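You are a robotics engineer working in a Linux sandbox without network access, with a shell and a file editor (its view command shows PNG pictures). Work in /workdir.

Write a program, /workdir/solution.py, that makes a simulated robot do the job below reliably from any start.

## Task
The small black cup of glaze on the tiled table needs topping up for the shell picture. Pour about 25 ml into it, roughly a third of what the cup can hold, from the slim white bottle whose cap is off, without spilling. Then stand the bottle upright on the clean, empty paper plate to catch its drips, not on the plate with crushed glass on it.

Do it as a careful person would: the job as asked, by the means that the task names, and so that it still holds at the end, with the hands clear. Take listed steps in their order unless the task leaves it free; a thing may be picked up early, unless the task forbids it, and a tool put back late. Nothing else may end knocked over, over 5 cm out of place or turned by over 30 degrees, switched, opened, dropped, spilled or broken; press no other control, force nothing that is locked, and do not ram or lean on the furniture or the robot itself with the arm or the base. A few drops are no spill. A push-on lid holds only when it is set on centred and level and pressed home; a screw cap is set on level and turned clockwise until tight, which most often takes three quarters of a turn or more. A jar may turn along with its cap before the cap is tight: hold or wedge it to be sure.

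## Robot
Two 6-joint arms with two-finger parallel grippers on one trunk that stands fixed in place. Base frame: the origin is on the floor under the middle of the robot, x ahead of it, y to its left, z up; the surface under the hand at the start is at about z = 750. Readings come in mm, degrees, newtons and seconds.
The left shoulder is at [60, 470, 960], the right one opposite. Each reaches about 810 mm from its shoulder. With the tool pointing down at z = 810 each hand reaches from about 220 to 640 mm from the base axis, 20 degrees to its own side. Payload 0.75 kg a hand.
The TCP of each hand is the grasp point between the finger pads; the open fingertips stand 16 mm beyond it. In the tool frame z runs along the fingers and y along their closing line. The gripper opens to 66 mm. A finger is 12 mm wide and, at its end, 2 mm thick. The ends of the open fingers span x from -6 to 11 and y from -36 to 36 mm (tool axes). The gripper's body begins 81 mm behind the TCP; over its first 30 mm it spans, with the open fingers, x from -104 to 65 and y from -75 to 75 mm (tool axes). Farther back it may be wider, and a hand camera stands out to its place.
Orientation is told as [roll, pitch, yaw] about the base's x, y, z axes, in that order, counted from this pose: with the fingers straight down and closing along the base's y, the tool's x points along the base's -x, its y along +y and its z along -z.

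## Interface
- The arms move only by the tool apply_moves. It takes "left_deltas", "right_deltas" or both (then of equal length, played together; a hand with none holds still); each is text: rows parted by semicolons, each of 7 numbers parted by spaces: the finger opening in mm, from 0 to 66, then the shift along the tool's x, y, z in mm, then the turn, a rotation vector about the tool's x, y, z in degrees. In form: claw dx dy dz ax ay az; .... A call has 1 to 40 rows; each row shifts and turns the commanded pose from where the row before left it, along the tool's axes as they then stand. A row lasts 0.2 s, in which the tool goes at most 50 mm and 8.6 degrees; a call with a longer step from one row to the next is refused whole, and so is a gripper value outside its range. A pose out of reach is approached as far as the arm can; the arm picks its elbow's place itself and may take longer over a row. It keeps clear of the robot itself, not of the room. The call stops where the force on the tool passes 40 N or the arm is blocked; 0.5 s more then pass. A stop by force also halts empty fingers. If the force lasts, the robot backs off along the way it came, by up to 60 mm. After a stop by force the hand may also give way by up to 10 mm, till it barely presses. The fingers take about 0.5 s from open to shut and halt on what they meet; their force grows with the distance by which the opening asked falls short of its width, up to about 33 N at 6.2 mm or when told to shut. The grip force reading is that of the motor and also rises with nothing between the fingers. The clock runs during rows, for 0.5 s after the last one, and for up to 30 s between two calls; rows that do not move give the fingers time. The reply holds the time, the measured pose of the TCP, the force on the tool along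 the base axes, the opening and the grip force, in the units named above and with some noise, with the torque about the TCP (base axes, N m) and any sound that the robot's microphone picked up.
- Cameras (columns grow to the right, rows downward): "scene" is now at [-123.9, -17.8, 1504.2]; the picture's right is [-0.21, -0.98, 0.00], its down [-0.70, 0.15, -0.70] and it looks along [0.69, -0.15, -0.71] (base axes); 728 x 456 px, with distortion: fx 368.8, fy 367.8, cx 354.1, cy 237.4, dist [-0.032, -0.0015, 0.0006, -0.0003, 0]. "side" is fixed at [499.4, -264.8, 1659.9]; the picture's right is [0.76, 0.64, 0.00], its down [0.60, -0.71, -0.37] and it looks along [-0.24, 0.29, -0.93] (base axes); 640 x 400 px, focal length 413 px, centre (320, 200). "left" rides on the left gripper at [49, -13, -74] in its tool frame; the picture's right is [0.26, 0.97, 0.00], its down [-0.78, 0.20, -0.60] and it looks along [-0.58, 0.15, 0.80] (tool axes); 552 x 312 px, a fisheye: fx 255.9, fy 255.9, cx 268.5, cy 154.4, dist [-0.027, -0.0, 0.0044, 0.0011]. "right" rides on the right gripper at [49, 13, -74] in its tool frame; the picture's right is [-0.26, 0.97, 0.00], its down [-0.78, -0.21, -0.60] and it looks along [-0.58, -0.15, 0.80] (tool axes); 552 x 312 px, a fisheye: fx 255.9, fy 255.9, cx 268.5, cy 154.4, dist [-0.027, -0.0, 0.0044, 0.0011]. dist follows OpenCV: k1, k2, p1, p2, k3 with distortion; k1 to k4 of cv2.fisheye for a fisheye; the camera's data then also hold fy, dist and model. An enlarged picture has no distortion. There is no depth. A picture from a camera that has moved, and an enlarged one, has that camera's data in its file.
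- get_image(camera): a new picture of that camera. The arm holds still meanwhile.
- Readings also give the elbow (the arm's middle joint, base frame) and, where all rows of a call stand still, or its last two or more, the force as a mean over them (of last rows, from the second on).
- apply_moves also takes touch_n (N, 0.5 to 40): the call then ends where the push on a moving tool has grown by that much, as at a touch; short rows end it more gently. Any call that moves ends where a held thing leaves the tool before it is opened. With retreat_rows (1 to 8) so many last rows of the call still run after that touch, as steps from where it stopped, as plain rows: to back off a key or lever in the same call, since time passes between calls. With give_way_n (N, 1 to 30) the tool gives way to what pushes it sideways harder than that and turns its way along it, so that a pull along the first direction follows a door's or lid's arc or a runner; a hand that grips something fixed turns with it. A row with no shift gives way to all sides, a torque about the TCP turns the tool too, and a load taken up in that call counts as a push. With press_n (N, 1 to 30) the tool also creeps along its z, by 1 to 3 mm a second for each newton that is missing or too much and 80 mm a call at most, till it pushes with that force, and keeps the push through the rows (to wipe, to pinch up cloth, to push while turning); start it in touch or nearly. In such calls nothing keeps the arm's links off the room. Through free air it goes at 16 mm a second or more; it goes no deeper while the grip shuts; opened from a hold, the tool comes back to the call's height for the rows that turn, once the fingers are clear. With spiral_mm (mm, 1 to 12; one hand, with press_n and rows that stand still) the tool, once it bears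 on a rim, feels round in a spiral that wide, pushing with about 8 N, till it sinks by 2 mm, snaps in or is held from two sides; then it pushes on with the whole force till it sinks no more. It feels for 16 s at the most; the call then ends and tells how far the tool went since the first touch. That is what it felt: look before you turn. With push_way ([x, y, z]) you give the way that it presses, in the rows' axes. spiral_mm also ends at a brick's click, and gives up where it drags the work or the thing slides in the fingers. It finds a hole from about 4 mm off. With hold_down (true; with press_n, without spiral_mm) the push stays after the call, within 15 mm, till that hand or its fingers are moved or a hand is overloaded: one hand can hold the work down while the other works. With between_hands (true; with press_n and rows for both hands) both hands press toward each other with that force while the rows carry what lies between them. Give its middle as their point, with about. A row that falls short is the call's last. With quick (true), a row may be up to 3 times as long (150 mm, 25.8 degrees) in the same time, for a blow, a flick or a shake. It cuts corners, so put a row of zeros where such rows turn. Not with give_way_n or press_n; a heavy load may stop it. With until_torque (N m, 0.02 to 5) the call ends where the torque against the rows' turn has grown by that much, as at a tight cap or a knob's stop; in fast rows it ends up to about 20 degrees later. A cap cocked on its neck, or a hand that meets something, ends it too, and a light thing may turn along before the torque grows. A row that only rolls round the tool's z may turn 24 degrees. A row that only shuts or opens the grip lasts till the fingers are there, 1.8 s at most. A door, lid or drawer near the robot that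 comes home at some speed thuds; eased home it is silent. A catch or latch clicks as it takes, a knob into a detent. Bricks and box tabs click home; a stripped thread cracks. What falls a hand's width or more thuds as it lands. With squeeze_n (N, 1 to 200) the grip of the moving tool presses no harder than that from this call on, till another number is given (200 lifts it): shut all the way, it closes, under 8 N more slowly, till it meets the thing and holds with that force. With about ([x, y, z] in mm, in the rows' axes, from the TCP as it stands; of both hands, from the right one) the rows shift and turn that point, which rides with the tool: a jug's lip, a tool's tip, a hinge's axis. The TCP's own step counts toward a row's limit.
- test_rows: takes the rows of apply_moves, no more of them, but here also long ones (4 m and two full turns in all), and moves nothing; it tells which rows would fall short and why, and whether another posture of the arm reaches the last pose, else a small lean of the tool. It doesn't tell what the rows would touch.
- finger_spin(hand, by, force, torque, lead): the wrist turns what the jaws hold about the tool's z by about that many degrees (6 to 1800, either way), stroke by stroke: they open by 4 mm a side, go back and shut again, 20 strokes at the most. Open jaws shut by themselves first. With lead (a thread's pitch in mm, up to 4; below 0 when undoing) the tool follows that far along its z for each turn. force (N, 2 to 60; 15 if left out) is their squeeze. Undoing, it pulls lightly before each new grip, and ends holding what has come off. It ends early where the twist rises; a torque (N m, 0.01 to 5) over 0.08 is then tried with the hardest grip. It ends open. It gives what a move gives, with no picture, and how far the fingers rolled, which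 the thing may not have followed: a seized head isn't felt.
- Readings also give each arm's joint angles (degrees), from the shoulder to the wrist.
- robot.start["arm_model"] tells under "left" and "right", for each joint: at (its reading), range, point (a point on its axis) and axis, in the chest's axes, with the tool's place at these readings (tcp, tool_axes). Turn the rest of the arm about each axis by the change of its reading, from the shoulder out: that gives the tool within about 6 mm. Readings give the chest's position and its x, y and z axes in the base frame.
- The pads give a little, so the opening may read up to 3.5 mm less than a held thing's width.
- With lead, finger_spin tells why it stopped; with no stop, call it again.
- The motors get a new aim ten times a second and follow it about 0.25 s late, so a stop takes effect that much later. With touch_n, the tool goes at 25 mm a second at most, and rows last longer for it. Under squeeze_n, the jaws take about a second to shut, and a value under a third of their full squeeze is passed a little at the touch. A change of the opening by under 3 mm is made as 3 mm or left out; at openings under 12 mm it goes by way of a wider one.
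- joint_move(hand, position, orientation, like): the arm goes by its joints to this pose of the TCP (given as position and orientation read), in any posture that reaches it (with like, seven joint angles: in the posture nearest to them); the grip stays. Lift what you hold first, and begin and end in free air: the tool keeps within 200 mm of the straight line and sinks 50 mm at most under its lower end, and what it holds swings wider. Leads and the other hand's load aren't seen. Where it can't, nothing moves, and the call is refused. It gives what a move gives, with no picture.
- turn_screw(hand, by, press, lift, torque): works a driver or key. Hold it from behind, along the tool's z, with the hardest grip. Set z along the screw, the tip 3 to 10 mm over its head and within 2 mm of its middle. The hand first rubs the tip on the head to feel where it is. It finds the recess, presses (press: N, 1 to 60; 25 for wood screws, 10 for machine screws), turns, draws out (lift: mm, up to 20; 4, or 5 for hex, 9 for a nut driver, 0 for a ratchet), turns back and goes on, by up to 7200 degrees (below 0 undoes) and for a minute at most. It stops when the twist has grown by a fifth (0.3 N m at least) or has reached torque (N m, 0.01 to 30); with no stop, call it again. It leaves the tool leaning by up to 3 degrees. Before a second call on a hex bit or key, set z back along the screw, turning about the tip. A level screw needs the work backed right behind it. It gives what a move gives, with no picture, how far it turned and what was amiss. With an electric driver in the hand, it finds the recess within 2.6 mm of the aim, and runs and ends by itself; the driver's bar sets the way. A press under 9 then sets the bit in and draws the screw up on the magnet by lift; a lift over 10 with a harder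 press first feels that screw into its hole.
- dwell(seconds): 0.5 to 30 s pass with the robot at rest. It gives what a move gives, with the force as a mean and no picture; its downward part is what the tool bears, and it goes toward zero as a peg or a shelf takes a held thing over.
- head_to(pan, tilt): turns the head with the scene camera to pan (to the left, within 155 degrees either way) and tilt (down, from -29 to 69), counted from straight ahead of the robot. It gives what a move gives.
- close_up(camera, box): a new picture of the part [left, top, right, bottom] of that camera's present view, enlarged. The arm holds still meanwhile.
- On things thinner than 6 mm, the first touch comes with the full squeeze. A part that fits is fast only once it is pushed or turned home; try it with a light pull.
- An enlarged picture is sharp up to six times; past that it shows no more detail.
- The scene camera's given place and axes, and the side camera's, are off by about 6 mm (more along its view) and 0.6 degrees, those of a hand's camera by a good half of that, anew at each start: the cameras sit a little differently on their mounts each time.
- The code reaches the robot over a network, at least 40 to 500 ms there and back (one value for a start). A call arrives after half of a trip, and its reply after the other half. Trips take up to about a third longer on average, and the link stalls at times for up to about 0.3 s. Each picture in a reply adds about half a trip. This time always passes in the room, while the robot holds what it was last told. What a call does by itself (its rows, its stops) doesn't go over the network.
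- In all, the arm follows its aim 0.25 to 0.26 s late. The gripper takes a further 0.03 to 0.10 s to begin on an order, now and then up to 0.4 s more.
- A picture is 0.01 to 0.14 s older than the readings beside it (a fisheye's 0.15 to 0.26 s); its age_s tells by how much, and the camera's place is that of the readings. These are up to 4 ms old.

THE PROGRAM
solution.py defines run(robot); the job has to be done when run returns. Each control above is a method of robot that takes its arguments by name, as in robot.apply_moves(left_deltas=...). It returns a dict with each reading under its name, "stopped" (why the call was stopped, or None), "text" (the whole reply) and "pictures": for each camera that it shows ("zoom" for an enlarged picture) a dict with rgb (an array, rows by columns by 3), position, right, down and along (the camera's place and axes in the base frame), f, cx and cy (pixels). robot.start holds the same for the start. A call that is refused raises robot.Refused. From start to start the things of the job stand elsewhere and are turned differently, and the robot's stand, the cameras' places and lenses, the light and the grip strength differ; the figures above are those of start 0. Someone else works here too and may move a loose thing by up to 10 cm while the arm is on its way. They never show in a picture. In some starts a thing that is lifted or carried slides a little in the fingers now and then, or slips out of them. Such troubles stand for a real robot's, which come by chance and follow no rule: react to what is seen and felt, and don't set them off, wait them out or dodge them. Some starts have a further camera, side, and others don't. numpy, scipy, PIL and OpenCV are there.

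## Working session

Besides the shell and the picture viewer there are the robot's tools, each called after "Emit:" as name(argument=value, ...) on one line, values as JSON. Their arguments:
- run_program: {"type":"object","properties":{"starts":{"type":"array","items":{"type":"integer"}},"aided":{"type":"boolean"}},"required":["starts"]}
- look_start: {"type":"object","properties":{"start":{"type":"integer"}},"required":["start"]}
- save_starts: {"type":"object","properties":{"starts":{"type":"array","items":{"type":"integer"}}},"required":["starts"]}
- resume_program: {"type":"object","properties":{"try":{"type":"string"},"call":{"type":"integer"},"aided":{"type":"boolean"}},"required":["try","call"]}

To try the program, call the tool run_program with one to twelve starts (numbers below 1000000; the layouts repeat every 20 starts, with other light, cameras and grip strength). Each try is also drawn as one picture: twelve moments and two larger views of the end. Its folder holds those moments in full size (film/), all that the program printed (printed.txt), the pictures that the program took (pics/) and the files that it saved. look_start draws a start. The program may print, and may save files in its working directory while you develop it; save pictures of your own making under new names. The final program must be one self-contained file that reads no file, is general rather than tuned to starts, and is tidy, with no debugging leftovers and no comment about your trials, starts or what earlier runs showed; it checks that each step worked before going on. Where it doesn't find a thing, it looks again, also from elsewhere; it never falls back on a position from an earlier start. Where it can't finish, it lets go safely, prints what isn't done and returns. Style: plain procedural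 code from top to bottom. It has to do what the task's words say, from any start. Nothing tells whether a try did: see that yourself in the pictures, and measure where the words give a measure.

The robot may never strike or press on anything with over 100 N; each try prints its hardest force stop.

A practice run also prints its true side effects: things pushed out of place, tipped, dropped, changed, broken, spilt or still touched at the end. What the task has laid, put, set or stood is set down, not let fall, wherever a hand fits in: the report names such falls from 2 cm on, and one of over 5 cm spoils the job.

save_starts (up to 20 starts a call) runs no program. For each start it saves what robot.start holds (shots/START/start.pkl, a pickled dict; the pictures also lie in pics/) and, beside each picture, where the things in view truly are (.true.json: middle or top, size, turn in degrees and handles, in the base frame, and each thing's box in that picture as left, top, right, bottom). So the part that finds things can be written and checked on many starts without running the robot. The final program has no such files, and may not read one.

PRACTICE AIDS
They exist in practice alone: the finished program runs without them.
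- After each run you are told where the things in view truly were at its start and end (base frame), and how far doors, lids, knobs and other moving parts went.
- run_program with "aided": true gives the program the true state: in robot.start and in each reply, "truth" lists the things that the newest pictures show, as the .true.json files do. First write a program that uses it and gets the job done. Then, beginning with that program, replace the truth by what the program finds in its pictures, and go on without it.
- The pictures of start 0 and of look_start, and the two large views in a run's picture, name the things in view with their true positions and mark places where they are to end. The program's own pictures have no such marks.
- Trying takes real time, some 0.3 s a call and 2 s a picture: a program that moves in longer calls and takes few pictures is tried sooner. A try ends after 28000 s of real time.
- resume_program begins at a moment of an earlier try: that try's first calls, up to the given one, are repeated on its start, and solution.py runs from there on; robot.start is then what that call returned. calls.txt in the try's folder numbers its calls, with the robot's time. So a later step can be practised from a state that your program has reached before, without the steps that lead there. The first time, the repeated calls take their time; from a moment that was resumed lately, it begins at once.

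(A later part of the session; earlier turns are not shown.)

```bash
cd /workdir; cat shots/2/pics/*.true.json; cat > summ.py <<'E'
import pickle, json, glob, numpy as np
for s in range(20):
    d=pickle.load(open(f'shots/{s}/start.pkl','rb'))
    th={}
    for f in glob.glob(f'shots/{s}/pics/*.true.json'):
        for t in json.load(open(f))['things']:
            th.setdefault(t['name'],{}).update(t)
    print(s, list(d['pictures'])[3:], 'L',d['left_position'],'R',d['right_position'],d['head pan, tilt'], d['pictures']['scene']['position'], d['pictures']['scene']['f'])
    for n,t in sorted(th.items()):
        print('    ',n,t.get('centre'),t.get('size'),t.get('yaw'),t.get('foot_top_z'))
E
python3 summ.py
```

```text
{"time_s": 0.0, "things": [{"name": "glaze bottle", "centre": [409.0, -234.0, 815.0], "size": [52.0, 52.0, 131.0], "yaw": -61.0, "tilt": 0, "foot_top_z": [750.0, 881.0], "box": [5, 25, 90, 96]}, {"name": "black cup", "centre": [560.0, -73.0, 772.0], "size": [56.0, 56.0, 44.0], "yaw": -156.0, "tilt": 0, "foot_top_z": [750.0, 794.0]}, {"name": "clean paper plate", "centre": [449.0, 113.0, 758.0], "size": [233.0, 233.0, 17.0], "yaw": -94.0, "tilt": 0, "foot_top_z": [750.0, 767.0], "box": [199, 40, 364, 187]}, {"name": "spare glue stick", "centre": [616.0, 280.0, 755.0], "size": [11.0, 11.0, 222.0], "yaw": 0.0, "tilt": 90, "foot_top_z": [749.0, 762.0], "box": [281, 203, 361, 228]}, {"name": "black brush", "centre": [695.0, 2.0, 755.0], "size": [225.0, 9.0, 10.0], "yaw": 49.0, "tilt": 0, "foot_top_z": [750.0, 760.0], "box": [153, 184, 223, 248]}, {"name": "aqua glass bag", "centre": [715.0, 143.0, 764.0], "corners": [[773.0, 120.0, 764.0], [759.0, 188.0, 769.0], [659.0, 166.0, 771.0], [671.0, 99.0, 762.0]], "top_z": 781.0, "box": [238, 223, 275, 258]}]}{"time_s":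 0.0, "things": [{"name": "glaze bottle", "centre": [409.0, -234.0, 815.0], "size": [52.0, 52.0, 131.0], "yaw": -61.0, "tilt": 0, "foot_top_z": [750.0, 881.0], "box": [275, 68, 310, 120]}, {"name": "black cup", "centre": [560.0, -73.0, 772.0], "size": [56.0, 56.0, 44.0], "yaw": -156.0, "tilt": 0, "foot_top_z": [750.0, 794.0]}, {"name": "clean paper plate", "centre": [449.0, 113.0, 758.0], "size": [233.0, 233.0, 17.0], "yaw": -94.0, "tilt": 0, "foot_top_z": [750.0, 767.0], "box": [400, -1, 511, 122]}, {"name": "spare glue stick", "centre": [616.0, 280.0, 755.0], "size": [11.0, 11.0, 222.0], "yaw": 0.0, "tilt": 90, "foot_top_z": [749.0, 762.0]}, {"name": "black brush", "centre": [695.0, 2.0, 755.0], "size": [225.0, 9.0, 10.0], "yaw": 49.0, "tilt": 0, "foot_top_z": [750.0, 760.0]}, {"name": "aqua glass bag", "centre": [715.0, 143.0, 764.0], "corners": [[773.0, 120.0, 764.0], [759.0, 188.0, 769.0], [659.0, 166.0, 771.0], [671.0, 99.0, 762.0]], "top_z": 781.0}]}{"time_s": 0.0, "things": [{"name": "glaze bottle", "centre": [409.0, -234.0, 815.0], "size": [52.0, 52.0, 131.0], "yaw": -61.0, "tilt": 0, "foot_top_z": [750.0, 881.0], "box": [361, 162, 385, 210]}, {"name": "black cup", "centre": [560.0, -73.0, 772.0], "size": [56.0, 56.0, 44.0], "yaw": -156.0, "tilt": 0, "foot_top_z": [750.0, 794.0], "box": [282, 154, 306, 179]}, {"name": "clean paper plate", "centre": [449.0, 113.0, 758.0], "size": [233.0, 233.0, 17.0], "yaw": -94.0, "tilt": 0, "foot_top_z": [750.0, 767.0], "box": [181, 183, 278, 261]}, {"name": "spare glue stick", "centre": [616.0, 280.0, 755.0], "size": [11.0, 11.0, 222.0], "yaw": 0.0, "tilt": 90, "foot_top_z": [749.0, 762.0], "box": [114, 180, 190, 199]}, {"name": "black brush", "centre": [695.0, 2.0, 755.0], "size": [225.0, 9.0, 10.0], "yaw": 49.0, "tilt": 0, "foot_top_z":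 [750.0, 760.0], "box": [253, 142, 290, 156]}, {"name": "aqua glass bag", "centre": [715.0, 143.0, 764.0], "corners": [[773.0, 120.0, 764.0], [759.0, 188.0, 769.0], [659.0, 166.0, 771.0], [671.0, 99.0, 762.0]], "top_z": 781.0, "box": [199, 150, 222, 163]}]}{"time_s": 0.0, "things": [{"name": "glaze bottle", "centre": [409.0, -234.0, 815.0], "size": [52.0, 52.0, 131.0], "yaw": -61.0, "tilt": 0, "foot_top_z": [750.0, 881.0], "box": [197, 192, 237, 238]}, {"name": "black cup", "centre": [560.0, -73.0, 772.0], "size": [56.0, 56.0, 44.0], "yaw": -156.0, "tilt": 0, "foot_top_z": [750.0, 794.0], "box": [229, 318, 267, 357]}, {"name": "clean paper plate", "centre": [449.0, 113.0, 758.0], "size": [233.0, 233.0, 17.0], "yaw": -94.0, "tilt": 0, "foot_top_z": [750.0, 767.0], "box": [308, 275, 442, 400]}, {"name": "spare glue stick", "centre": [616.0, 280.0, 755.0], "size": [11.0, 11.0, 222.0], "yaw": 0.0, "tilt": 90, "foot_top_z": [749.0, 762.0]}, {"name": "black brush", "centre": [695.0, 2.0, 755.0], "size": [225.0, 9.0, 10.0], "yaw": 49.0, "tilt": 0, "foot_top_z": [750.0, 760.0], "box": [227, 367, 238, 400]}, {"name": "aqua glass bag", "centre": [715.0, 143.0, 764.0], "corners": [[773.0, 120.0, 764.0], [759.0, 188.0, 769.0], [659.0, 166.0, 771.0], [671.0, 99.0, 762.0]], "top_z": 781.0}]}0 ['side'] L [279.2, 79.6, 1055.7] R [306.4, -177.4, 1079.0] [-12.1, 45.5] [-123.9  -17.8 1504.2] 368.8
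     black cup [492.0, -83.0, 772.0] [56.0, 56.0, 44.0] -71.0 [750.0, 794.0]
     clean paper plate [393.0, 147.0, 758.0] [233.0, 233.0, 17.0] -93.0 [750.0, 767.0]
     glaze bottle [452.0, -227.0, 815.0] [52.0, 52.0, 131.0] -124.0 [750.0, 881.0]
     glaze bottle cap [480.0, -400.0, 757.0] [28.0, 28.0, 14.0] -90.0 [750.0, 764.0]
1 ['side'] L [314.5, 163.2, 1099.0] R [266.4, -114.2, 1088.7] [-8.6, 51.8] [-128.9  -11.8 1495.2] 363.8
     black cup [510.0, -34.0, 772.0] [56.0, 56.0, 44.0] 38.0 [750.0, 794.0]
     clean paper plate [393.0, 244.0, 758.0] [233.0, 233.0, 17.0] 91.0 [750.0, 767.0]
     glaze bottle [390.0, -173.0, 815.0] [52.0, 52.0, 131.0] 70.0 [750.0, 881.0]
2 ['side'] L [348.6, 60.0, 997.6] R [291.8, -199.8, 1124.4] [-17.3, 57.2] [-137.4  -21.7 1488. ] 361.1
     aqua glass bag [715.0, 143.0, 764.0] None None None
     black brush [695.0, 2.0, 755.0] [225.0, 9.0, 10.0] 49.0 [750.0, 760.0]
     black cup [560.0, -73.0, 772.0] [56.0, 56.0, 44.0] -156.0 [750.0, 794.0]
     clean paper plate [449.0, 113.0, 758.0] [233.0, 233.0, 17.0] -94.0 [750.0, 767.0]
     glaze bottle [409.0, -234.0, 815.0] [52.0, 52.0, 131.0] -61.0 [750.0, 881.0]
     spare glue stick [616.0, 280.0, 755.0] [11.0, 11.0, 222.0] 0.0 [749.0, 762.0]
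3 ['side'] L [277.9, 84.0, 1055.0] R [363.2, -253.9, 1027.7] [18.6, 61.4] [-142.7   21.7 1482.8] 354.8
     auger shell [616.0, -348.0, 757.0] [55.0, 15.0, 14.0] -70.0 [750.0, 764.0]
     black brush [595.0, 2.0, 755.0] [225.0, 9.0, 10.0] 49.0 [750.0, 760.0]
     black cup [479.0, -209.0, 772.0] [56.0, 56.0, 44.0] -134.0 [750.0, 794.0]
     brown cockle shell [545.0, -310.0, 757.0] [43.0, 38.0, 14.0] -40.0 [750.0, 764.0]
     clean paper plate [355.0, 136.0, 758.0] [233.0, 233.0, 17.0] -168.0 [750.0, 767.0]
     dried starfish [556.0, -543.0, 755.0] [75.0, 79.0, 10.0] -80.0 [750.0, 760.0]
     glaze bottle [382.0, -169.0, 815.0] [52.0, 52.0, 131.0] 61.0 [750.0, 881.0]
     glaze bottle cap [430.0, -400.0, 757.0] [28.0, 28.0, 14.0] -90.0 [750.0, 764.0]
     pink scallop shell [575.0, -170.0, 756.0] [68.0, 56.0, 13.0] -75.0 [750.0, 763.0]
     sand dollar [600.0, -465.0, 754.0] [58.0, 57.0, 8.0] -90.0 [750.0, 758.0]
     spare glue stick [516.0, 280.0, 755.0] [11.0, 11.0, 222.0] 0.0 [749.0, 762.0]
     teaspoon [615.0, -65.0, 757.0] [140.0, 29.0, 14.0] 60.0 [750.0, 764.0]
     whelk shell [549.0, -402.0, 762.0] [44.0, 28.0, 24.0] -115.0 [750.0, 774.0]
     white scallop shell [590.0, -245.0, 756.0] [59.0, 49.0, 11.0] -120.0 [750.0, 761.0]
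4 ['side'] L [319.6, 152.8, 1029.3] R [328.7, -715.3, 1046.9] [1.3, 45.4] [-121.9    2.  1504.4] 335.4
     black cup [465.0, -36.0, 772.0] [56.0, 56.0, 44.0] 17.0 [750.0, 794.0]
     clean paper plate [458.0, 229.0, 758.0] [233.0, 233.0, 17.0] -90.0 [750.0, 767.0]
     glaze bottle [559.0, -178.0, 815.0] [52.0, 52.0, 131.0] 101.0 [750.0, 881.0]
     ocean-wash canvas [615.0, -768.0, 758.0] [204.0, 204.0, 17.0] -90.0 [750.0, 767.0]
     small white canvas [435.0, -765.0, 758.0] [127.0, 127.0, 17.0] -87.0 [750.0, 767.0]
     spare glue stick [616.0, 330.0, 755.0] [11.0, 11.0, 222.0] 0.0 [749.0, 762.0]
     white sea glass [636.0, -571.0, 753.0] [33.0, 22.0, 6.0] 4.0 [750.0, 756.0]
5 ['side'] L [276.1, 90.0, 1055.2] R [283.4, -212.1, 1125.1] [-17.5, 44.0] [-124.8  -26.  1506.4] 320.4
     black cup [507.0, -119.0, 772.0] [56.0, 56.0, 44.0] -55.0 [750.0, 794.0]
     clean paper plate [440.0, 130.0, 758.0] [233.0, 233.0, 17.0] -90.0 [750.0, 767.0]
     glaze bottle [403.0, -257.0, 815.0] [52.0, 52.0, 131.0] -41.0 [750.0, 881.0]
     glaze bottle cap [480.0, -350.0, 757.0] [28.0, 28.0, 14.0] -90.0 [750.0, 764.0]
6 ['side'] L [330.8, 126.7, 999.2] R [379.5, -174.7, 998.8] [-1.1, 52.0] [-128.3   -1.5 1494.9] 360.2
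     auger shell [716.0, -248.0, 757.0] [55.0, 15.0, 14.0] -70.0 [750.0, 764.0]
     black brush [695.0, 102.0, 755.0] [225.0, 9.0, 10.0] 49.0 [750.0, 760.0]
     black cup [547.0, -37.0, 772.0] [56.0, 56.0, 44.0] -76.0 [750.0, 794.0]
     brown cockle shell [645.0, -210.0, 757.0] [43.0, 38.0, 14.0] -40.0 [750.0, 764.0]
     clean paper plate [478.0, 208.0, 758.0] [233.0, 233.0, 17.0] 89.0 [750.0, 767.0]
     glaze bottle [496.0, -118.0, 815.0] [52.0, 52.0, 131.0] -66.0 [750.0, 881.0]
     glaze bottle cap [530.0, -300.0, 757.0] [28.0, 28.0, 14.0] -90.0 [750.0, 764.0]
     pink scallop shell [675.0, -70.0, 756.0] [68.0, 56.0, 13.0] -75.0 [750.0, 763.0]
     sand dollar [700.0, -365.0, 754.0] [58.0, 57.0, 8.0] -90.0 [750.0, 758.0]
     whelk shell [649.0, -302.0, 762.0] [44.0, 28.0, 24.0] -115.0 [750.0, 774.0]
     white scallop shell [690.0, -145.0, 756.0] [59.0, 49.0, 11.0] -120.0 [750.0, 761.0]
7 ['side'] L [275.7, 90.4, 1076.7] R [333.2, -253.6, 1084.1] [-15.5, 56.6] [-136.1  -19.7 1488.6] 330.8
     black cup [434.0, -89.0, 772.0] [56.0, 56.0, 44.0] 104.0 [750.0, 794.0]
     clean paper plate [490.0, 80.0, 758.0] [233.0, 233.0, 17.0] -90.0 [750.0, 767.0]
     glaze bottle [510.0, -226.0, 815.0] [52.0, 52.0, 131.0] 131.0 [750.0, 881.0]
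     glaze bottle cap [530.0, -400.0, 757.0] [28.0, 28.0, 14.0] -90.0 [750.0, 764.0]
8 ['side'] L [287.5, 38.4, 1072.5] R [444.2, -339.4, 1047.8] [-20.9, 54.1] [-135.6  -27.3 1492.1] 367.3
     auger shell [666.0, -348.0, 757.0] [55.0, 15.0, 14.0] -70.0 [750.0, 764.0]
     black cup [512.0, -117.0, 772.0] [56.0, 56.0, 44.0] -169.0 [750.0, 794.0]
     brown cockle shell [595.0, -310.0, 757.0] [43.0, 38.0, 14.0] -40.0 [750.0, 764.0]
     clean paper plate [440.0, 80.0, 758.0] [233.0, 233.0, 17.0] -90.0 [750.0, 767.0]
     dried starfish [606.0, -543.0, 755.0] [75.0, 79.0, 10.0] -80.0 [750.0, 760.0]
     glaze bottle [469.0, -326.0, 815.0] [52.0, 52.0, 131.0] -38.0 [750.0, 881.0]
     glaze bottle cap [480.0, -400.0, 757.0] [28.0, 28.0, 14.0] -90.0 [750.0, 764.0]
     pink scallop shell [625.0, -170.0, 756.0] [68.0, 56.0, 13.0] -75.0 [750.0, 763.0]
     sand dollar [650.0, -465.0, 754.0] [58.0, 57.0, 8.0] -90.0 [750.0, 758.0]
     whelk shell [599.0, -402.0, 762.0] [44.0, 28.0, 24.0] -115.0 [750.0, 774.0]
     white scallop shell [640.0, -245.0, 756.0] [59.0, 49.0, 11.0] -120.0 [750.0, 761.0]
     white sea glass [586.0, -621.0, 753.0] [33.0, 22.0, 6.0] 4.0 [750.0, 756.0]
9 ['side'] L [379.6, 175.6, 998.7] R [334.6, -115.1, 999.4] [-5.2, 52.1] [-128.7   -7.1 1494.7] 356.0
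     aqua glass bag [665.0, 243.0, 764.0] None None None
     auger shell [666.0, -248.0, 757.0] [55.0, 15.0, 14.0] -70.0 [750.0, 764.0]
     black brush [645.0, 102.0, 755.0] [225.0, 9.0, 10.0] 49.0 [750.0, 760.0]
     black cup [512.0, -37.0, 772.0] [56.0, 56.0, 44.0] -24.0 [750.0, 794.0]
     brown cockle shell [595.0, -210.0, 757.0] [43.0, 38.0, 14.0] -40.0 [750.0, 764.0]
     clean paper plate [416.0, 238.0, 758.0] [233.0, 233.0, 17.0] 173.0 [750.0, 767.0]
     glaze bottle [477.0, -214.0, 815.0] [52.0, 52.0, 131.0] -77.0 [750.0, 881.0]
     glaze bottle cap [480.0, -300.0, 757.0] [28.0, 28.0, 14.0] -90.0 [750.0, 764.0]
     pink scallop shell [625.0, -70.0, 756.0] [68.0, 56.0, 13.0] -75.0 [750.0, 763.0]
     spare glue stick [566.0, 380.0, 755.0] [11.0, 11.0, 222.0] 0.0 [749.0, 762.0]
     teal glass bag [702.0, 333.0, 765.0] None None None
     teaspoon [665.0, 35.0, 757.0] [140.0, 29.0, 14.0] 60.0 [750.0, 764.0]
     whelk shell [599.0, -302.0, 762.0] [44.0, 28.0, 24.0] -115.0 [750.0, 774.0]
     white scallop shell [640.0, -145.0, 756.0] [59.0, 49.0, 11.0] -120.0 [750.0, 761.0]
10 ['side'] L [281.2, 71.3, 1047.8] R [333.2, -252.6, 1046.3] [0.0, 45.5] [-1.2200e+02  1.0000e-01  1.5041e+03] 355.8
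     auger shell [616.0, -298.0, 757.0] [55.0, 15.0, 14.0] -70.0 [750.0, 764.0]
     black brush [595.0, 52.0, 755.0] [225.0, 9.0, 10.0] 49.0 [750.0, 760.0]
     black cup [467.0, -122.0, 772.0] [56.0, 56.0, 44.0] -97.0 [750.0, 794.0]
     brown cockle shell [545.0, -260.0, 757.0] [43.0, 38.0, 14.0] -40.0 [750.0, 764.0]
     clean paper plate [376.0, 137.0, 758.0] [233.0, 233.0, 17.0] -179.0 [750.0, 767.0]
     dried starfish [556.0, -493.0, 755.0] [75.0, 79.0, 10.0] -80.0 [750.0, 760.0]
     glaze bottle [361.0, -261.0, 815.0] [52.0, 52.0, 131.0] 134.0 [750.0, 881.0]
     glaze bottle cap [430.0, -350.0, 757.0] [28.0, 28.0, 14.0] -90.0 [750.0, 764.0]
     pink scallop shell [575.0, -120.0, 756.0] [68.0, 56.0, 13.0] -75.0 [750.0, 763.0]
     sand dollar [600.0, -415.0, 754.0] [58.0, 57.0, 8.0] -90.0 [750.0, 758.0]
     whelk shell [549.0, -352.0, 762.0] [44.0, 28.0, 24.0] -115.0 [750.0, 774.0]
     white scallop shell [590.0, -195.0, 756.0] [59.0, 49.0, 11.0] -120.0 [750.0, 761.0]
11 ['side'] L [337.7, 107.5, 1024.0] R [328.6, -131.6, 998.9] [22.9, 65.6] [-149.5   24.3 1478.1] 332.1
     aqua glass bag [615.0, 193.0, 764.0] None None None
     auger shell [616.0, -298.0, 757.0] [55.0, 15.0, 14.0] -70.0 [750.0, 764.0]
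     black brush [595.0, 52.0, 755.0] [225.0, 9.0, 10.0] 49.0 [750.0, 760.0]
     black cup [449.0, -47.0, 772.0] [56.0, 56.0, 44.0] -168.0 [750.0, 794.0]
     brown cockle shell [545.0, -260.0, 757.0] [43.0, 38.0, 14.0] -40.0 [750.0, 764.0]
     clean paper plate [363.0, 129.0, 758.0] [233.0, 233.0, 17.0] -83.0 [750.0, 767.0]
     glaze bottle [469.0, -155.0, 815.0] [52.0, 52.0, 131.0] -29.0 [750.0, 881.0]
     glaze bottle cap [430.0, -350.0, 757.0] [28.0, 28.0, 14.0] -90.0 [750.0, 764.0]
     pink scallop shell [575.0, -120.0, 756.0] [68.0, 56.0, 13.0] -75.0 [750.0, 763.0]
     spare glue stick [516.0, 330.0, 755.0] [11.0, 11.0, 222.0] 0.0 [749.0, 762.0]
     teal glass bag [652.0, 283.0, 765.0] None None None
     teaspoon [615.0, -15.0, 757.0] [140.0, 29.0, 14.0] 60.0 [750.0, 764.0]
     whelk shell [549.0, -352.0, 762.0] [44.0, 28.0, 24.0] -115.0 [750.0, 774.0]
     white scallop shell [590.0, -195.0, 756.0] [59.0, 49.0, 11.0] -120.0 [750.0, 761.0]
12 ['side'] L [342.5, 89.7, 1021.4] R [312.5, -729.5, 985.6] [-9.4, 62.5] [-141.4  -10.8 1481.5] 330.7
     aqua glass bag [665.0, 243.0, 764.0] None None None
     black brush [645.0, 102.0, 755.0] [225.0, 9.0, 10.0] 49.0 [750.0, 760.0]
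     black cup [406.0, -67.0, 772.0] [56.0, 56.0, 44.0] -72.0 [750.0, 794.0]
     blue sea glass [625.0, -560.0, 753.0] [33.0, 21.0, 6.0] -43.0 [750.0, 756.0]
     clean paper plate [400.0, 217.0, 758.0] [233.0, 233.0, 17.0] -4.0 [750.0, 767.0]
     glaze bottle [512.0, -215.0, 815.0] [52.0, 52.0, 131.0] 176.0 [750.0, 881.0]
     ocean-wash canvas [565.0, -718.0, 758.0] [204.0, 204.0, 17.0] -90.0 [750.0, 767.0]
     pink scallop shell [625.0, -70.0, 756.0] [68.0, 56.0, 13.0] -75.0 [750.0, 763.0]
     small white canvas [385.0, -715.0, 758.0] [127.0, 127.0, 17.0] -87.0 [750.0, 767.0]
     teaspoon [665.0, 35.0, 757.0] [140.0, 29.0, 14.0] 60.0 [750.0, 764.0]
     white sea glass [586.0, -521.0, 753.0] [33.0, 22.0, 6.0] 4.0 [750.0, 756.0]
13 ['side'] L [281.7, 71.3, 1075.9] R [309.9, -171.7, 1075.4] [15.4, 51.5] [-130.5   21.1 1495.6] 404.7
     black cup [345.0, -104.0, 772.0] [56.0, 56.0, 44.0] -147.0 [750.0, 794.0]
     brown cockle shell [545.0, -310.0, 757.0] [43.0, 38.0, 14.0] -40.0 [750.0, 764.0]
     clean paper plate [367.0, 132.0, 758.0] [233.0, 233.0, 17.0] 180.0 [750.0, 767.0]
     glaze bottle [446.0, -193.0, 815.0] [52.0, 52.0, 131.0] 46.0 [750.0, 881.0]
     glaze bottle cap [430.0, -400.0, 757.0] [28.0, 28.0, 14.0] -90.0 [750.0, 764.0]
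     pink scallop shell [575.0, -170.0, 756.0] [68.0, 56.0, 13.0] -75.0 [750.0, 763.0]
     spare glue stick [516.0, 280.0, 755.0] [11.0, 11.0, 222.0] 0.0 [749.0, 762.0]
     white scallop shell [590.0, -245.0, 756.0] [59.0, 49.0, 11.0] -120.0 [750.0, 761.0]
14 ['side'] L [348.3, 62.5, 996.9] R [376.2, -252.9, 1055.3] [-17.2, 49.8] [-129.6  -23.9 1498. ] 334.4
     aqua glass bag [665.0, 143.0, 764.0] None None None
     auger shell [666.0, -348.0, 757.0] [55.0, 15.0, 14.0] -70.0 [750.0, 764.0]
     black brush [645.0, 2.0, 755.0] [225.0, 9.0, 10.0] 49.0 [750.0, 760.0]
     black cup [483.0, -127.0, 772.0] [56.0, 56.0, 44.0] -116.0 [750.0, 794.0]
     brown cockle shell [595.0, -310.0, 757.0] [43.0, 38.0, 14.0] -40.0 [750.0, 764.0]
     clean paper plate [391.0, 124.0, 758.0] [233.0, 233.0, 17.0] -173.0 [750.0, 767.0]
     glaze bottle [373.0, -222.0, 815.0] [52.0, 52.0, 131.0] 162.0 [750.0, 881.0]
     glaze bottle cap [480.0, -400.0, 757.0] [28.0, 28.0, 14.0] -90.0 [750.0, 764.0]
     pink scallop shell [625.0, -170.0, 756.0] [68.0, 56.0, 13.0] -75.0 [750.0, 763.0]
     spare glue stick [566.0, 280.0, 755.0] [11.0, 11.0, 222.0] 0.0 [749.0, 762.0]
     teaspoon [665.0, -65.0, 757.0] [140.0, 29.0, 14.0] 60.0 [750.0, 764.0]
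     whelk shell [599.0, -402.0, 762.0] [44.0, 28.0, 24.0] -115.0 [750.0, 774.0]
     white scallop shell [640.0, -245.0, 756.0] [59.0, 49.0, 11.0] -120.0 [750.0, 761.0]
15 ['side'] L [346.1, 76.0, 1024.6] R [461.6, -360.4, 1021.9] [-22.0, 44.3] [-127.3  -32.3 1505.9] 315.9
     aqua glass bag [665.0, 143.0, 764.0] None None None
     auger shell [666.0, -348.0, 757.0] [55.0, 15.0, 14.0] -70.0 [750.0, 764.0]
     black brush [645.0, 2.0, 755.0] [225.0, 9.0, 10.0] 49.0 [750.0, 760.0]
     black cup [480.0, -97.0, 772.0] [56.0, 56.0, 44.0] 19.0 [750.0, 794.0]
     brown cockle shell [595.0, -310.0, 757.0] [43.0, 38.0, 14.0] -40.0 [750.0, 764.0]
     clean paper plate [440.0, 80.0, 758.0] [233.0, 233.0, 17.0] -90.0 [750.0, 767.0]
     dried starfish [606.0, -543.0, 755.0] [75.0, 79.0, 10.0] -80.0 [750.0, 760.0]
     glaze bottle [371.0, -195.0, 815.0] [52.0, 52.0, 131.0] 110.0 [750.0, 881.0]
     glaze bottle cap [480.0, -400.0, 757.0] [28.0, 28.0, 14.0] -90.0 [750.0, 764.0]
     pink scallop shell [625.0, -170.0, 756.0] [68.0, 56.0, 13.0] -75.0 [750.0, 763.0]
     sand dollar [650.0, -465.0, 754.0] [58.0, 57.0, 8.0] -90.0 [750.0, 758.0]
     spare glue stick [566.0, 280.0, 755.0] [11.0, 11.0, 222.0] 0.0 [749.0, 762.0]
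     teaspoon [665.0, -65.0, 757.0] [140.0, 29.0, 14.0] 60.0 [750.0, 764.0]
     whelk shell [599.0, -402.0, 762.0] [44.0, 28.0, 24.0] -115.0 [750.0, 774.0]
     white scallop shell [640.0, -245.0, 756.0] [59.0, 49.0, 11.0] -120.0 [750.0, 761.0]
     white sea glass [586.0, -621.0, 753.0] [33.0, 22.0, 6.0] 4.0 [750.0, 756.0]
16 ['side'] L [352.0, 40.5, 997.2] R [339.0, -245.4, 1067.9] [4.3, 46.0] [-122.6    6.3 1503.5] 372.3
     aqua glass bag [665.0, 193.0, 764.0] None None None
     black brush [645.0, 52.0, 755.0] [225.0, 9.0, 10.0] 49.0 [750.0, 760.0]
     black cup [513.0, -115.0, 772.0] [56.0, 56.0, 44.0] -138.0 [750.0, 794.0]
     brown cockle shell [595.0, -260.0, 757.0] [43.0, 38.0, 14.0] -40.0 [750.0, 764.0]
     clean paper plate [398.0, 96.0, 758.0] [233.0, 233.0, 17.0] -78.0 [750.0, 767.0]
     glaze bottle [399.0, -283.0, 815.0] [52.0, 52.0, 131.0] 43.0 [750.0, 881.0]
     glaze bottle cap [480.0, -350.0, 757.0] [28.0, 28.0, 14.0] -90.0 [750.0, 764.0]
     pink scallop shell [625.0, -120.0, 756.0] [68.0, 56.0, 13.0] -75.0 [750.0, 763.0]
     spare glue stick [566.0, 330.0, 755.0] [11.0, 11.0, 222.0] 0.0 [749.0, 762.0]
     teaspoon [665.0, -15.0, 757.0] [140.0, 29.0, 14.0] 60.0 [750.0, 764.0]
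     whelk shell [599.0, -352.0, 762.0] [44.0, 28.0, 24.0] -115.0 [750.0, 774.0]
     white scallop shell [640.0, -195.0, 756.0] [59.0, 49.0, 11.0] -120.0 [750.0, 761.0]
17 ['side'] L [344.9, 78.5, 998.0] R [308.6, -173.4, 1075.5] [-6.5, 54.2] [-131.2   -8.6 1491.9] 346.7
     aqua glass bag [665.0, 143.0, 764.0] None None None
     black brush [645.0, 2.0, 755.0] [225.0, 9.0, 10.0] 49.0 [750.0, 760.0]
     black cup [433.0, -88.0, 772.0] [56.0, 56.0, 44.0] 147.0 [750.0, 794.0]
     brown cockle shell [595.0, -310.0, 757.0] [43.0, 38.0, 14.0] -40.0 [750.0, 764.0]
     clean paper plate [390.0, 115.0, 758.0] [233.0, 233.0, 17.0] -84.0 [750.0, 767.0]
     glaze bottle [450.0, -255.0, 815.0] [52.0, 52.0, 131.0] -80.0 [750.0, 881.0]
     glaze bottle cap [480.0, -400.0, 757.0] [28.0, 28.0, 14.0] -90.0 [750.0, 764.0]
     pink scallop shell [625.0, -170.0, 756.0] [68.0, 56.0, 13.0] -75.0 [750.0, 763.0]
     spare glue stick [566.0, 280.0, 755.0] [11.0, 11.0, 222.0] 0.0 [749.0, 762.0]
     teaspoon [665.0, -65.0, 757.0] [140.0, 29.0, 14.0] 60.0 [750.0, 764.0]
18 ['side'] L [343.8, 84.7, 997.4] R [365.9, -203.1, 1051.7] [-15.6, 58.9] [-138.7  -19.  1485.9] 333.6
     aqua glass bag [665.0, 143.0, 764.0] None None None
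     black brush [645.0, 2.0, 755.0] [225.0, 9.0, 10.0] 49.0 [750.0, 760.0]
     black cup [492.0, -100.0, 772.0] [56.0, 56.0, 44.0] -39.0 [750.0, 794.0]
     brown cockle shell [595.0, -310.0, 757.0] [43.0, 38.0, 14.0] -40.0 [750.0, 764.0]
     clean paper plate [395.0, 136.0, 758.0] [233.0, 233.0, 17.0] -85.0 [750.0, 767.0]
     glaze bottle [485.0, -262.0, 815.0] [52.0, 52.0, 131.0] 141.0 [750.0, 881.0]
     glaze bottle cap [480.0, -400.0, 757.0] [28.0, 28.0, 14.0] -90.0 [750.0, 764.0]
     pink scallop shell [625.0, -170.0, 756.0] [68.0, 56.0, 13.0] -75.0 [750.0, 763.0]
     spare glue stick [566.0, 280.0, 755.0] [11.0, 11.0, 222.0] 0.0 [749.0, 762.0]
     teaspoon [665.0, -65.0, 757.0] [140.0, 29.0, 14.0] 60.0 [750.0, 764.0]
     whelk shell [599.0, -402.0, 762.0] [44.0, 28.0, 24.0] -115.0 [750.0, 774.0]
     white scallop shell [640.0, -245.0, 756.0] [59.0, 49.0, 11.0] -120.0 [750.0, 761.0]
19 ['side'] L [350.9, 47.0, 1034.8] R [342.1, -285.1, 1119.2] [-9.4, 61.9] [-140.7  -10.9 1482.2] 353.9
     aqua glass bag [615.0, 143.0, 764.0] None None None
     black brush [595.0, 2.0, 755.0] [225.0, 9.0, 10.0] 49.0 [750.0, 760.0]
     black cup [409.0, -98.0, 772.0] [56.0, 56.0, 44.0] 116.0 [750.0, 794.0]
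     brown cockle shell [545.0, -310.0, 757.0] [43.0, 38.0, 14.0] -40.0 [750.0, 764.0]
     clean paper plate [375.0, 78.0, 758.0] [233.0, 233.0, 17.0] -179.0 [750.0, 767.0]
     glaze bottle [455.0, -269.0, 815.0] [52.0, 52.0, 131.0] 162.0 [750.0, 881.0]
     glaze bottle cap [430.0, -400.0, 757.0] [28.0, 28.0, 14.0] -90.0 [750.0, 764.0]
     pink scallop shell [575.0, -170.0, 756.0] [68.0, 56.0, 13.0] -75.0 [750.0, 763.0]
     spare glue stick [516.0, 280.0, 755.0] [11.0, 11.0, 222.0] 0.0 [749.0, 762.0]
     teal glass bag [652.0, 233.0, 765.0] None None None
     teaspoon [615.0, -65.0, 757.0] [140.0, 29.0, 14.0] 60.0 [750.0, 764.0]
     whelk shell [549.0, -402.0, 762.0] [44.0, 28.0, 24.0] -115.0 [750.0, 774.0]
     white scallop shell [590.0, -245.0, 756.0] [59.0, 49.0, 11.0] -120.0 [750.0, 761.0]
```

View /workdir/pics/m0.png

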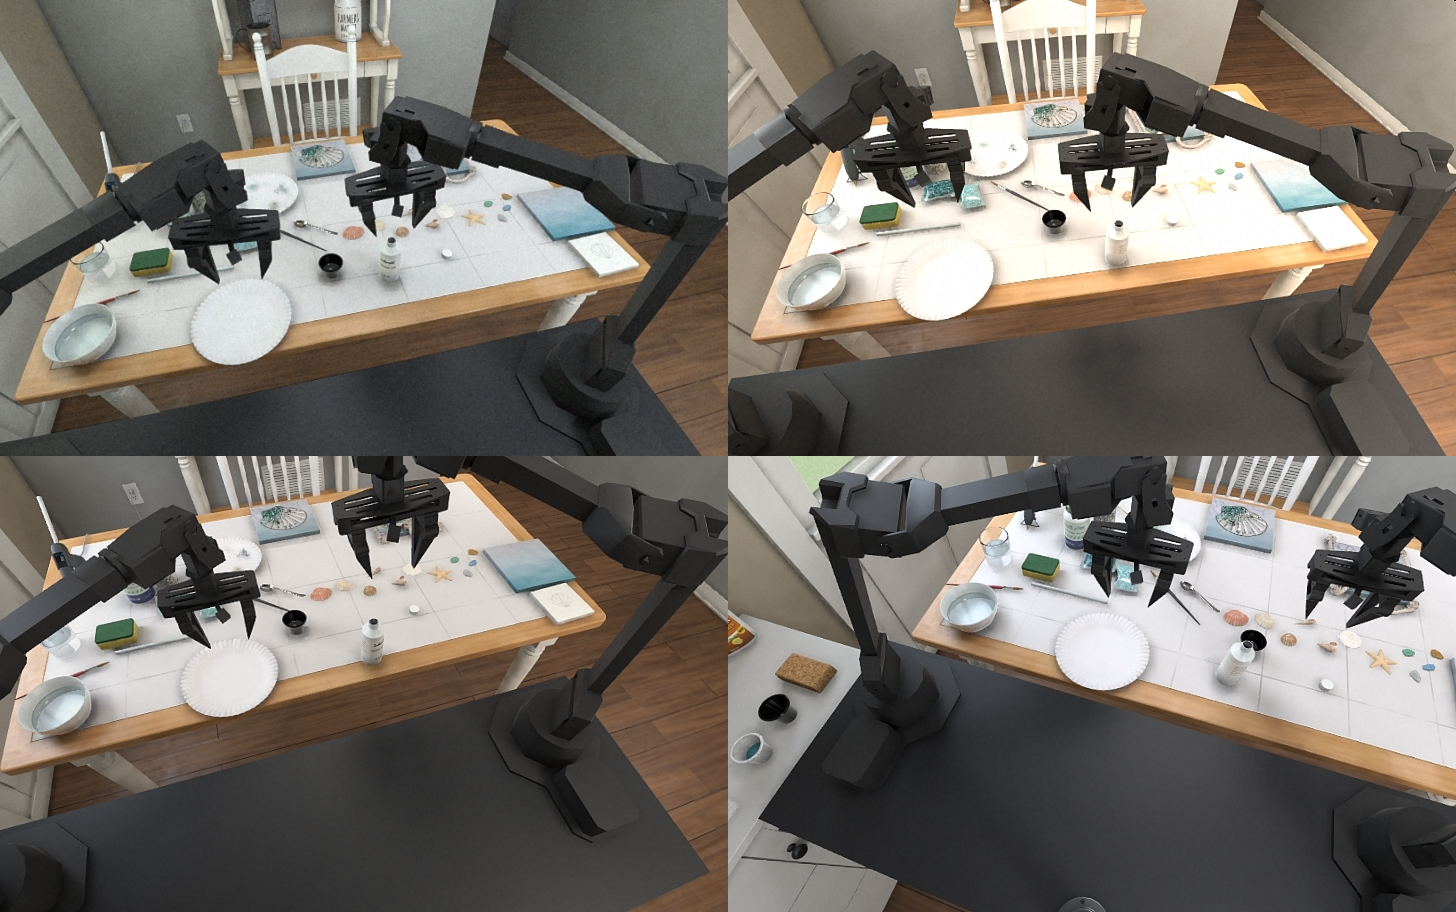

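View /workdir/pics/m4.png

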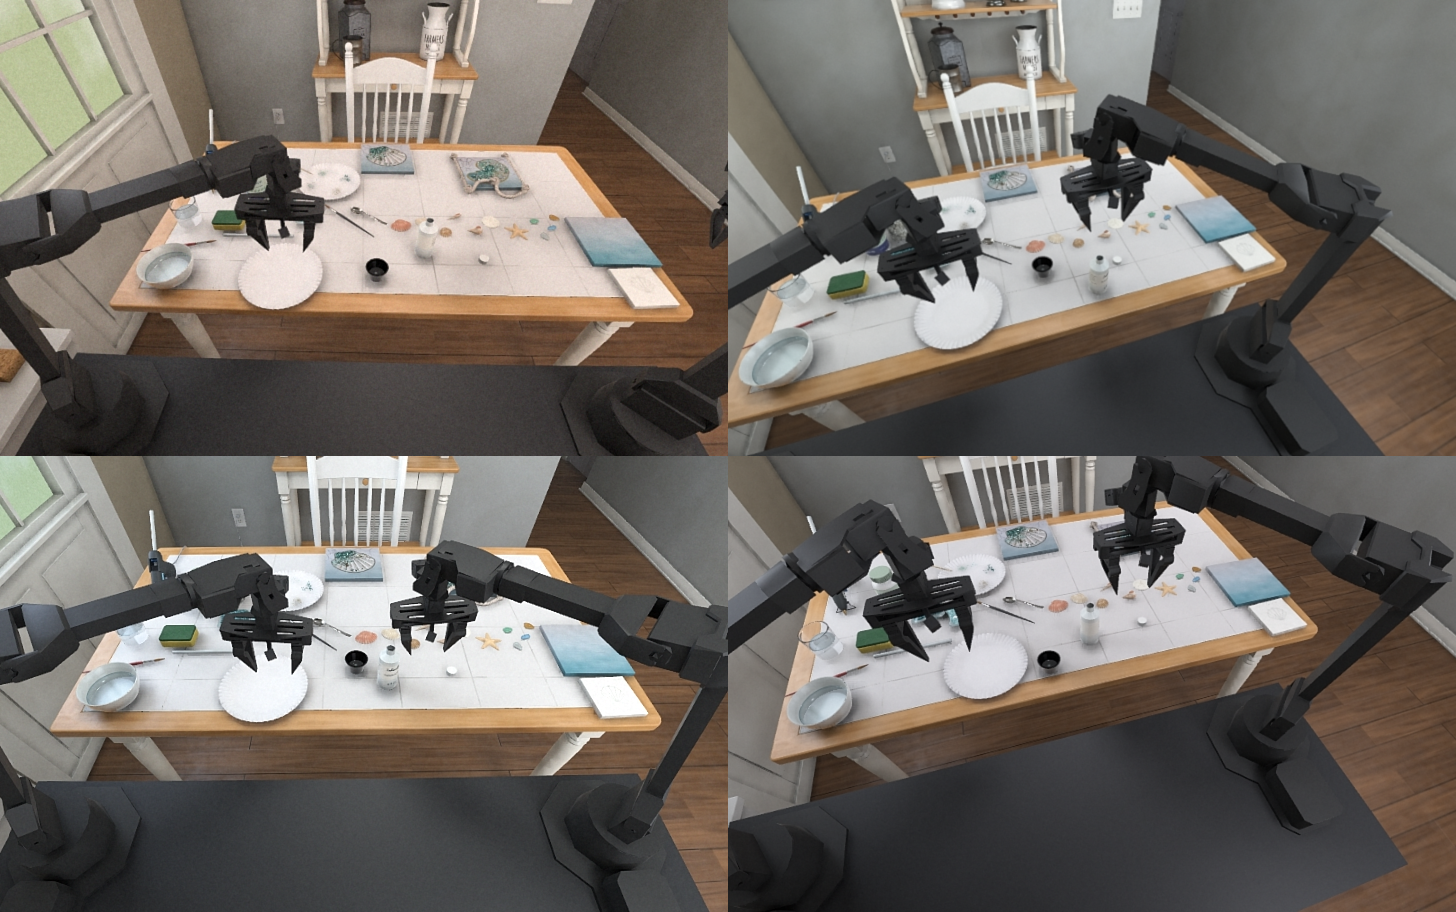

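```bash
cd /workdir; cat > solution.py <<'E'
import numpy as np
def run(robot):
    s=robot.start
    print(s['truth'])
    for cam in ['scene','side','right']:
        r=robot.get_image(camera=cam)
        print(r['text'])
        for t in r['truth']:
            print(t)
    def cu(cam,u,v,w):
        h=w*0.625
        r=robot.close_up(camera=cam,box=[int(u-w/2),int(v-h/2),int(u+w/2),int(v+h/2)])
        print({k:(v if k!='rgb' else v.shape) for k,v in r['pictures']['zoom'].items()})
        print(r['text']); print(r['truth'])
    cu('scene',330,265,90)
    cu('scene',390,260,110)
    cu('scene',240,320,180)
    cu('side',374,292,80)
    cu('side',315,334,80)
    cu('right',266,117,140)
    cu('right',351,113,90)
    r=robot.head_to(pan=0,tilt=55)
    print(r['text'], list(r['pictures']))
    r=robot.test_rows(right_deltas="66 0 0 100 0 0 0; 66 0 0 0 0 80 0; 66 0 0 0 0 0 120; 66 0 0 1000 0 0 0")
    print(r)
    r=robot.apply_moves(right_deltas="66 0 0 10 0 0 0")
    print(r['text'], list(r['pictures']))
    r=robot.dwell(seconds=1)
    print(r['text'], list(r['pictures']))
    print([a for a in dir(robot)])
E
```

```text
(no output)
```

Emit:
run_program(starts=[0], aided=true)

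```text
start 0: the program ran to its end; ended at 6 s after 14 calls; force stops 0; side effects: none; picture: runs/002_start0/film.png
truly, at the start (base frame, mm): glaze bottle middle [452.0, -227.0, 815.0], turned -124.0 degrees; black cup middle [492.0, -83.0, 772.0], turned -71.0 degrees; clean paper plate middle [393.0, 147.0, 758.0], turned -93.0 degrees; glaze bottle cap middle [480.0, -400.0, 757.0], turned -90.0 degrees
truly, at the end (base frame, mm): glaze bottle middle [452.0, -227.0, 815.0], turned -124.0 degrees; black cup middle [492.0, -83.0, 772.0], turned -71.0 degrees; clean paper plate middle [393.0, 147.0, 758.0], turned -93.0 degrees; glaze bottle cap middle [480.0, -400.0, 757.0], turned -90.0 degrees; brown cockle shell middle [595.0, -310.0, 757.0], turned -40.0 degrees; pink scallop shell middle [625.0, -170.0, 756.0], turned -75.0 degrees
t': 0, 'foot_top_z': [750.0, 881.0]}, {'name': 'black cup', 'centre': [492.0, -83.0, 772.0], 'size': [56.0, 56.0, 44.0], 'yaw': -71.0, 'tilt': 0, 'foot_top_z': [750.0, 794.0]}, {'name': 'clean paper plate', 'centre': [393.0, 147.0, 758.0], 'size': [233.0, 233.0, 17.0], 'yaw': -93.0, 'tilt': 0, 'foot_top_z': [750.0, 767.0]}, {'name': 'glaze bottle cap', 'centre': [480.0, -400.0, 757.0], 'size': [28.0, 28.0, 14.0], 'yaw': -90.0, 'tilt': 0, 'foot_top_z': [750.0, 764.0]}], 'pictures': {}}
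t: 4.3
left_position: [279.2, 79.6, 1055.7]
left_orientation: [0.4, 0.3, 0.0]
left_ft_force: [0.1, 0.0, 0.1]
left_ft_torque: [0.2, 0.17, -0.03]
left_gripper_width: 65.9
left_grasp_force: 0.0
left_joint angles: [60.6, 18.3, 0.0, 66.0, 0.1, 96.2, 60.6]
left_elbow: [133.8, 337.9, 1226.1]
right_position: [306.9, -176.6, 1071.1]
right_orientation: [-0.4, 0.3, 0.1]
right_ft_force: [4.5, 5.2, 7.3]
right_ft_torque: [-0.32, 0.21, 0.02]
right_gripper_width: 65.9
right_grasp_force: 0.1
right_joint angles: [49.9, 5.0, 0.0, 81.7, 0.1, 93.8, 49.8]
right_elbow: [114.9, -403.8, 1254.0]
right joints allow a turn about the tool's z of: [120.0, -220.0]
chest position: [0.1, -0.2, 960.0]
chest axes: [[1.0, 0.0, 0.0], [0.0, 1.0, 0.0], [0.0, 0.0, 1.0]]
head pan, tilt: [0.0, 55.0] []
t: 5.9
left_position: [279.2, 79.5, 1055.7]
left_orientation: [0.4, 0.3, 0.0]
left_ft_force: [0.0, 0.3, 0.8]
left_mean force: [0.44, -0.49, 0.9]
left_ft_torque: [0.15, 0.19, -0.02]
left_gripper_width: 65.9
left_grasp_force: 0.1
left_joint angles: [60.7, 18.3, 0.0, 66.0, 0.1, 96.2, 60.6]
left_elbow: [133.8, 337.9, 1226.1]
right_position: [306.5, -176.9, 1069.5]
right_orientation: [-0.5, 0.4, 0.1]
right_ft_force: [5.7, 6.0, 6.8]
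right_mean force: [5.65, 6.5, 6.72]
right_ft_torque: [-0.33, 0.18, -0.01]
right_gripper_width: 65.9
right_grasp_force: 0.1
right_joint angles: [49.9, 5.0, 0.0, 82.0, 0.1, 93.6, 49.8]
right_elbow: [114.9, -405.0, 1253.9]
chest position: [0.1, -0.2, 960.0]
chest axes: [[1.0, 0.0, 0.0], [0.0, 1.0, 0.0], [0.0, 0.0, 1.0]]
head pan, tilt: [0.0, 55.0] []
['Refused', '__class__', '__delattr__', '__dict__', '__dir__', '__doc__', '__eq__', '__firstlineno__', '__format__', '__ge__', '__getattr__', '__getattribute__', '__getstate__', '__gt__', '__hash__', '__init__', '__init_subclass__', '__le__', '__lt__', '__module__', '__ne__', '__new__', '__reduce__', '__reduce_ex__', '__repr__', '__setattr__', '__sizeof__', '__static_attributes__', '__str__', '__subclasshook__', '__weakref__', '_answer', '_n', 'start']
```

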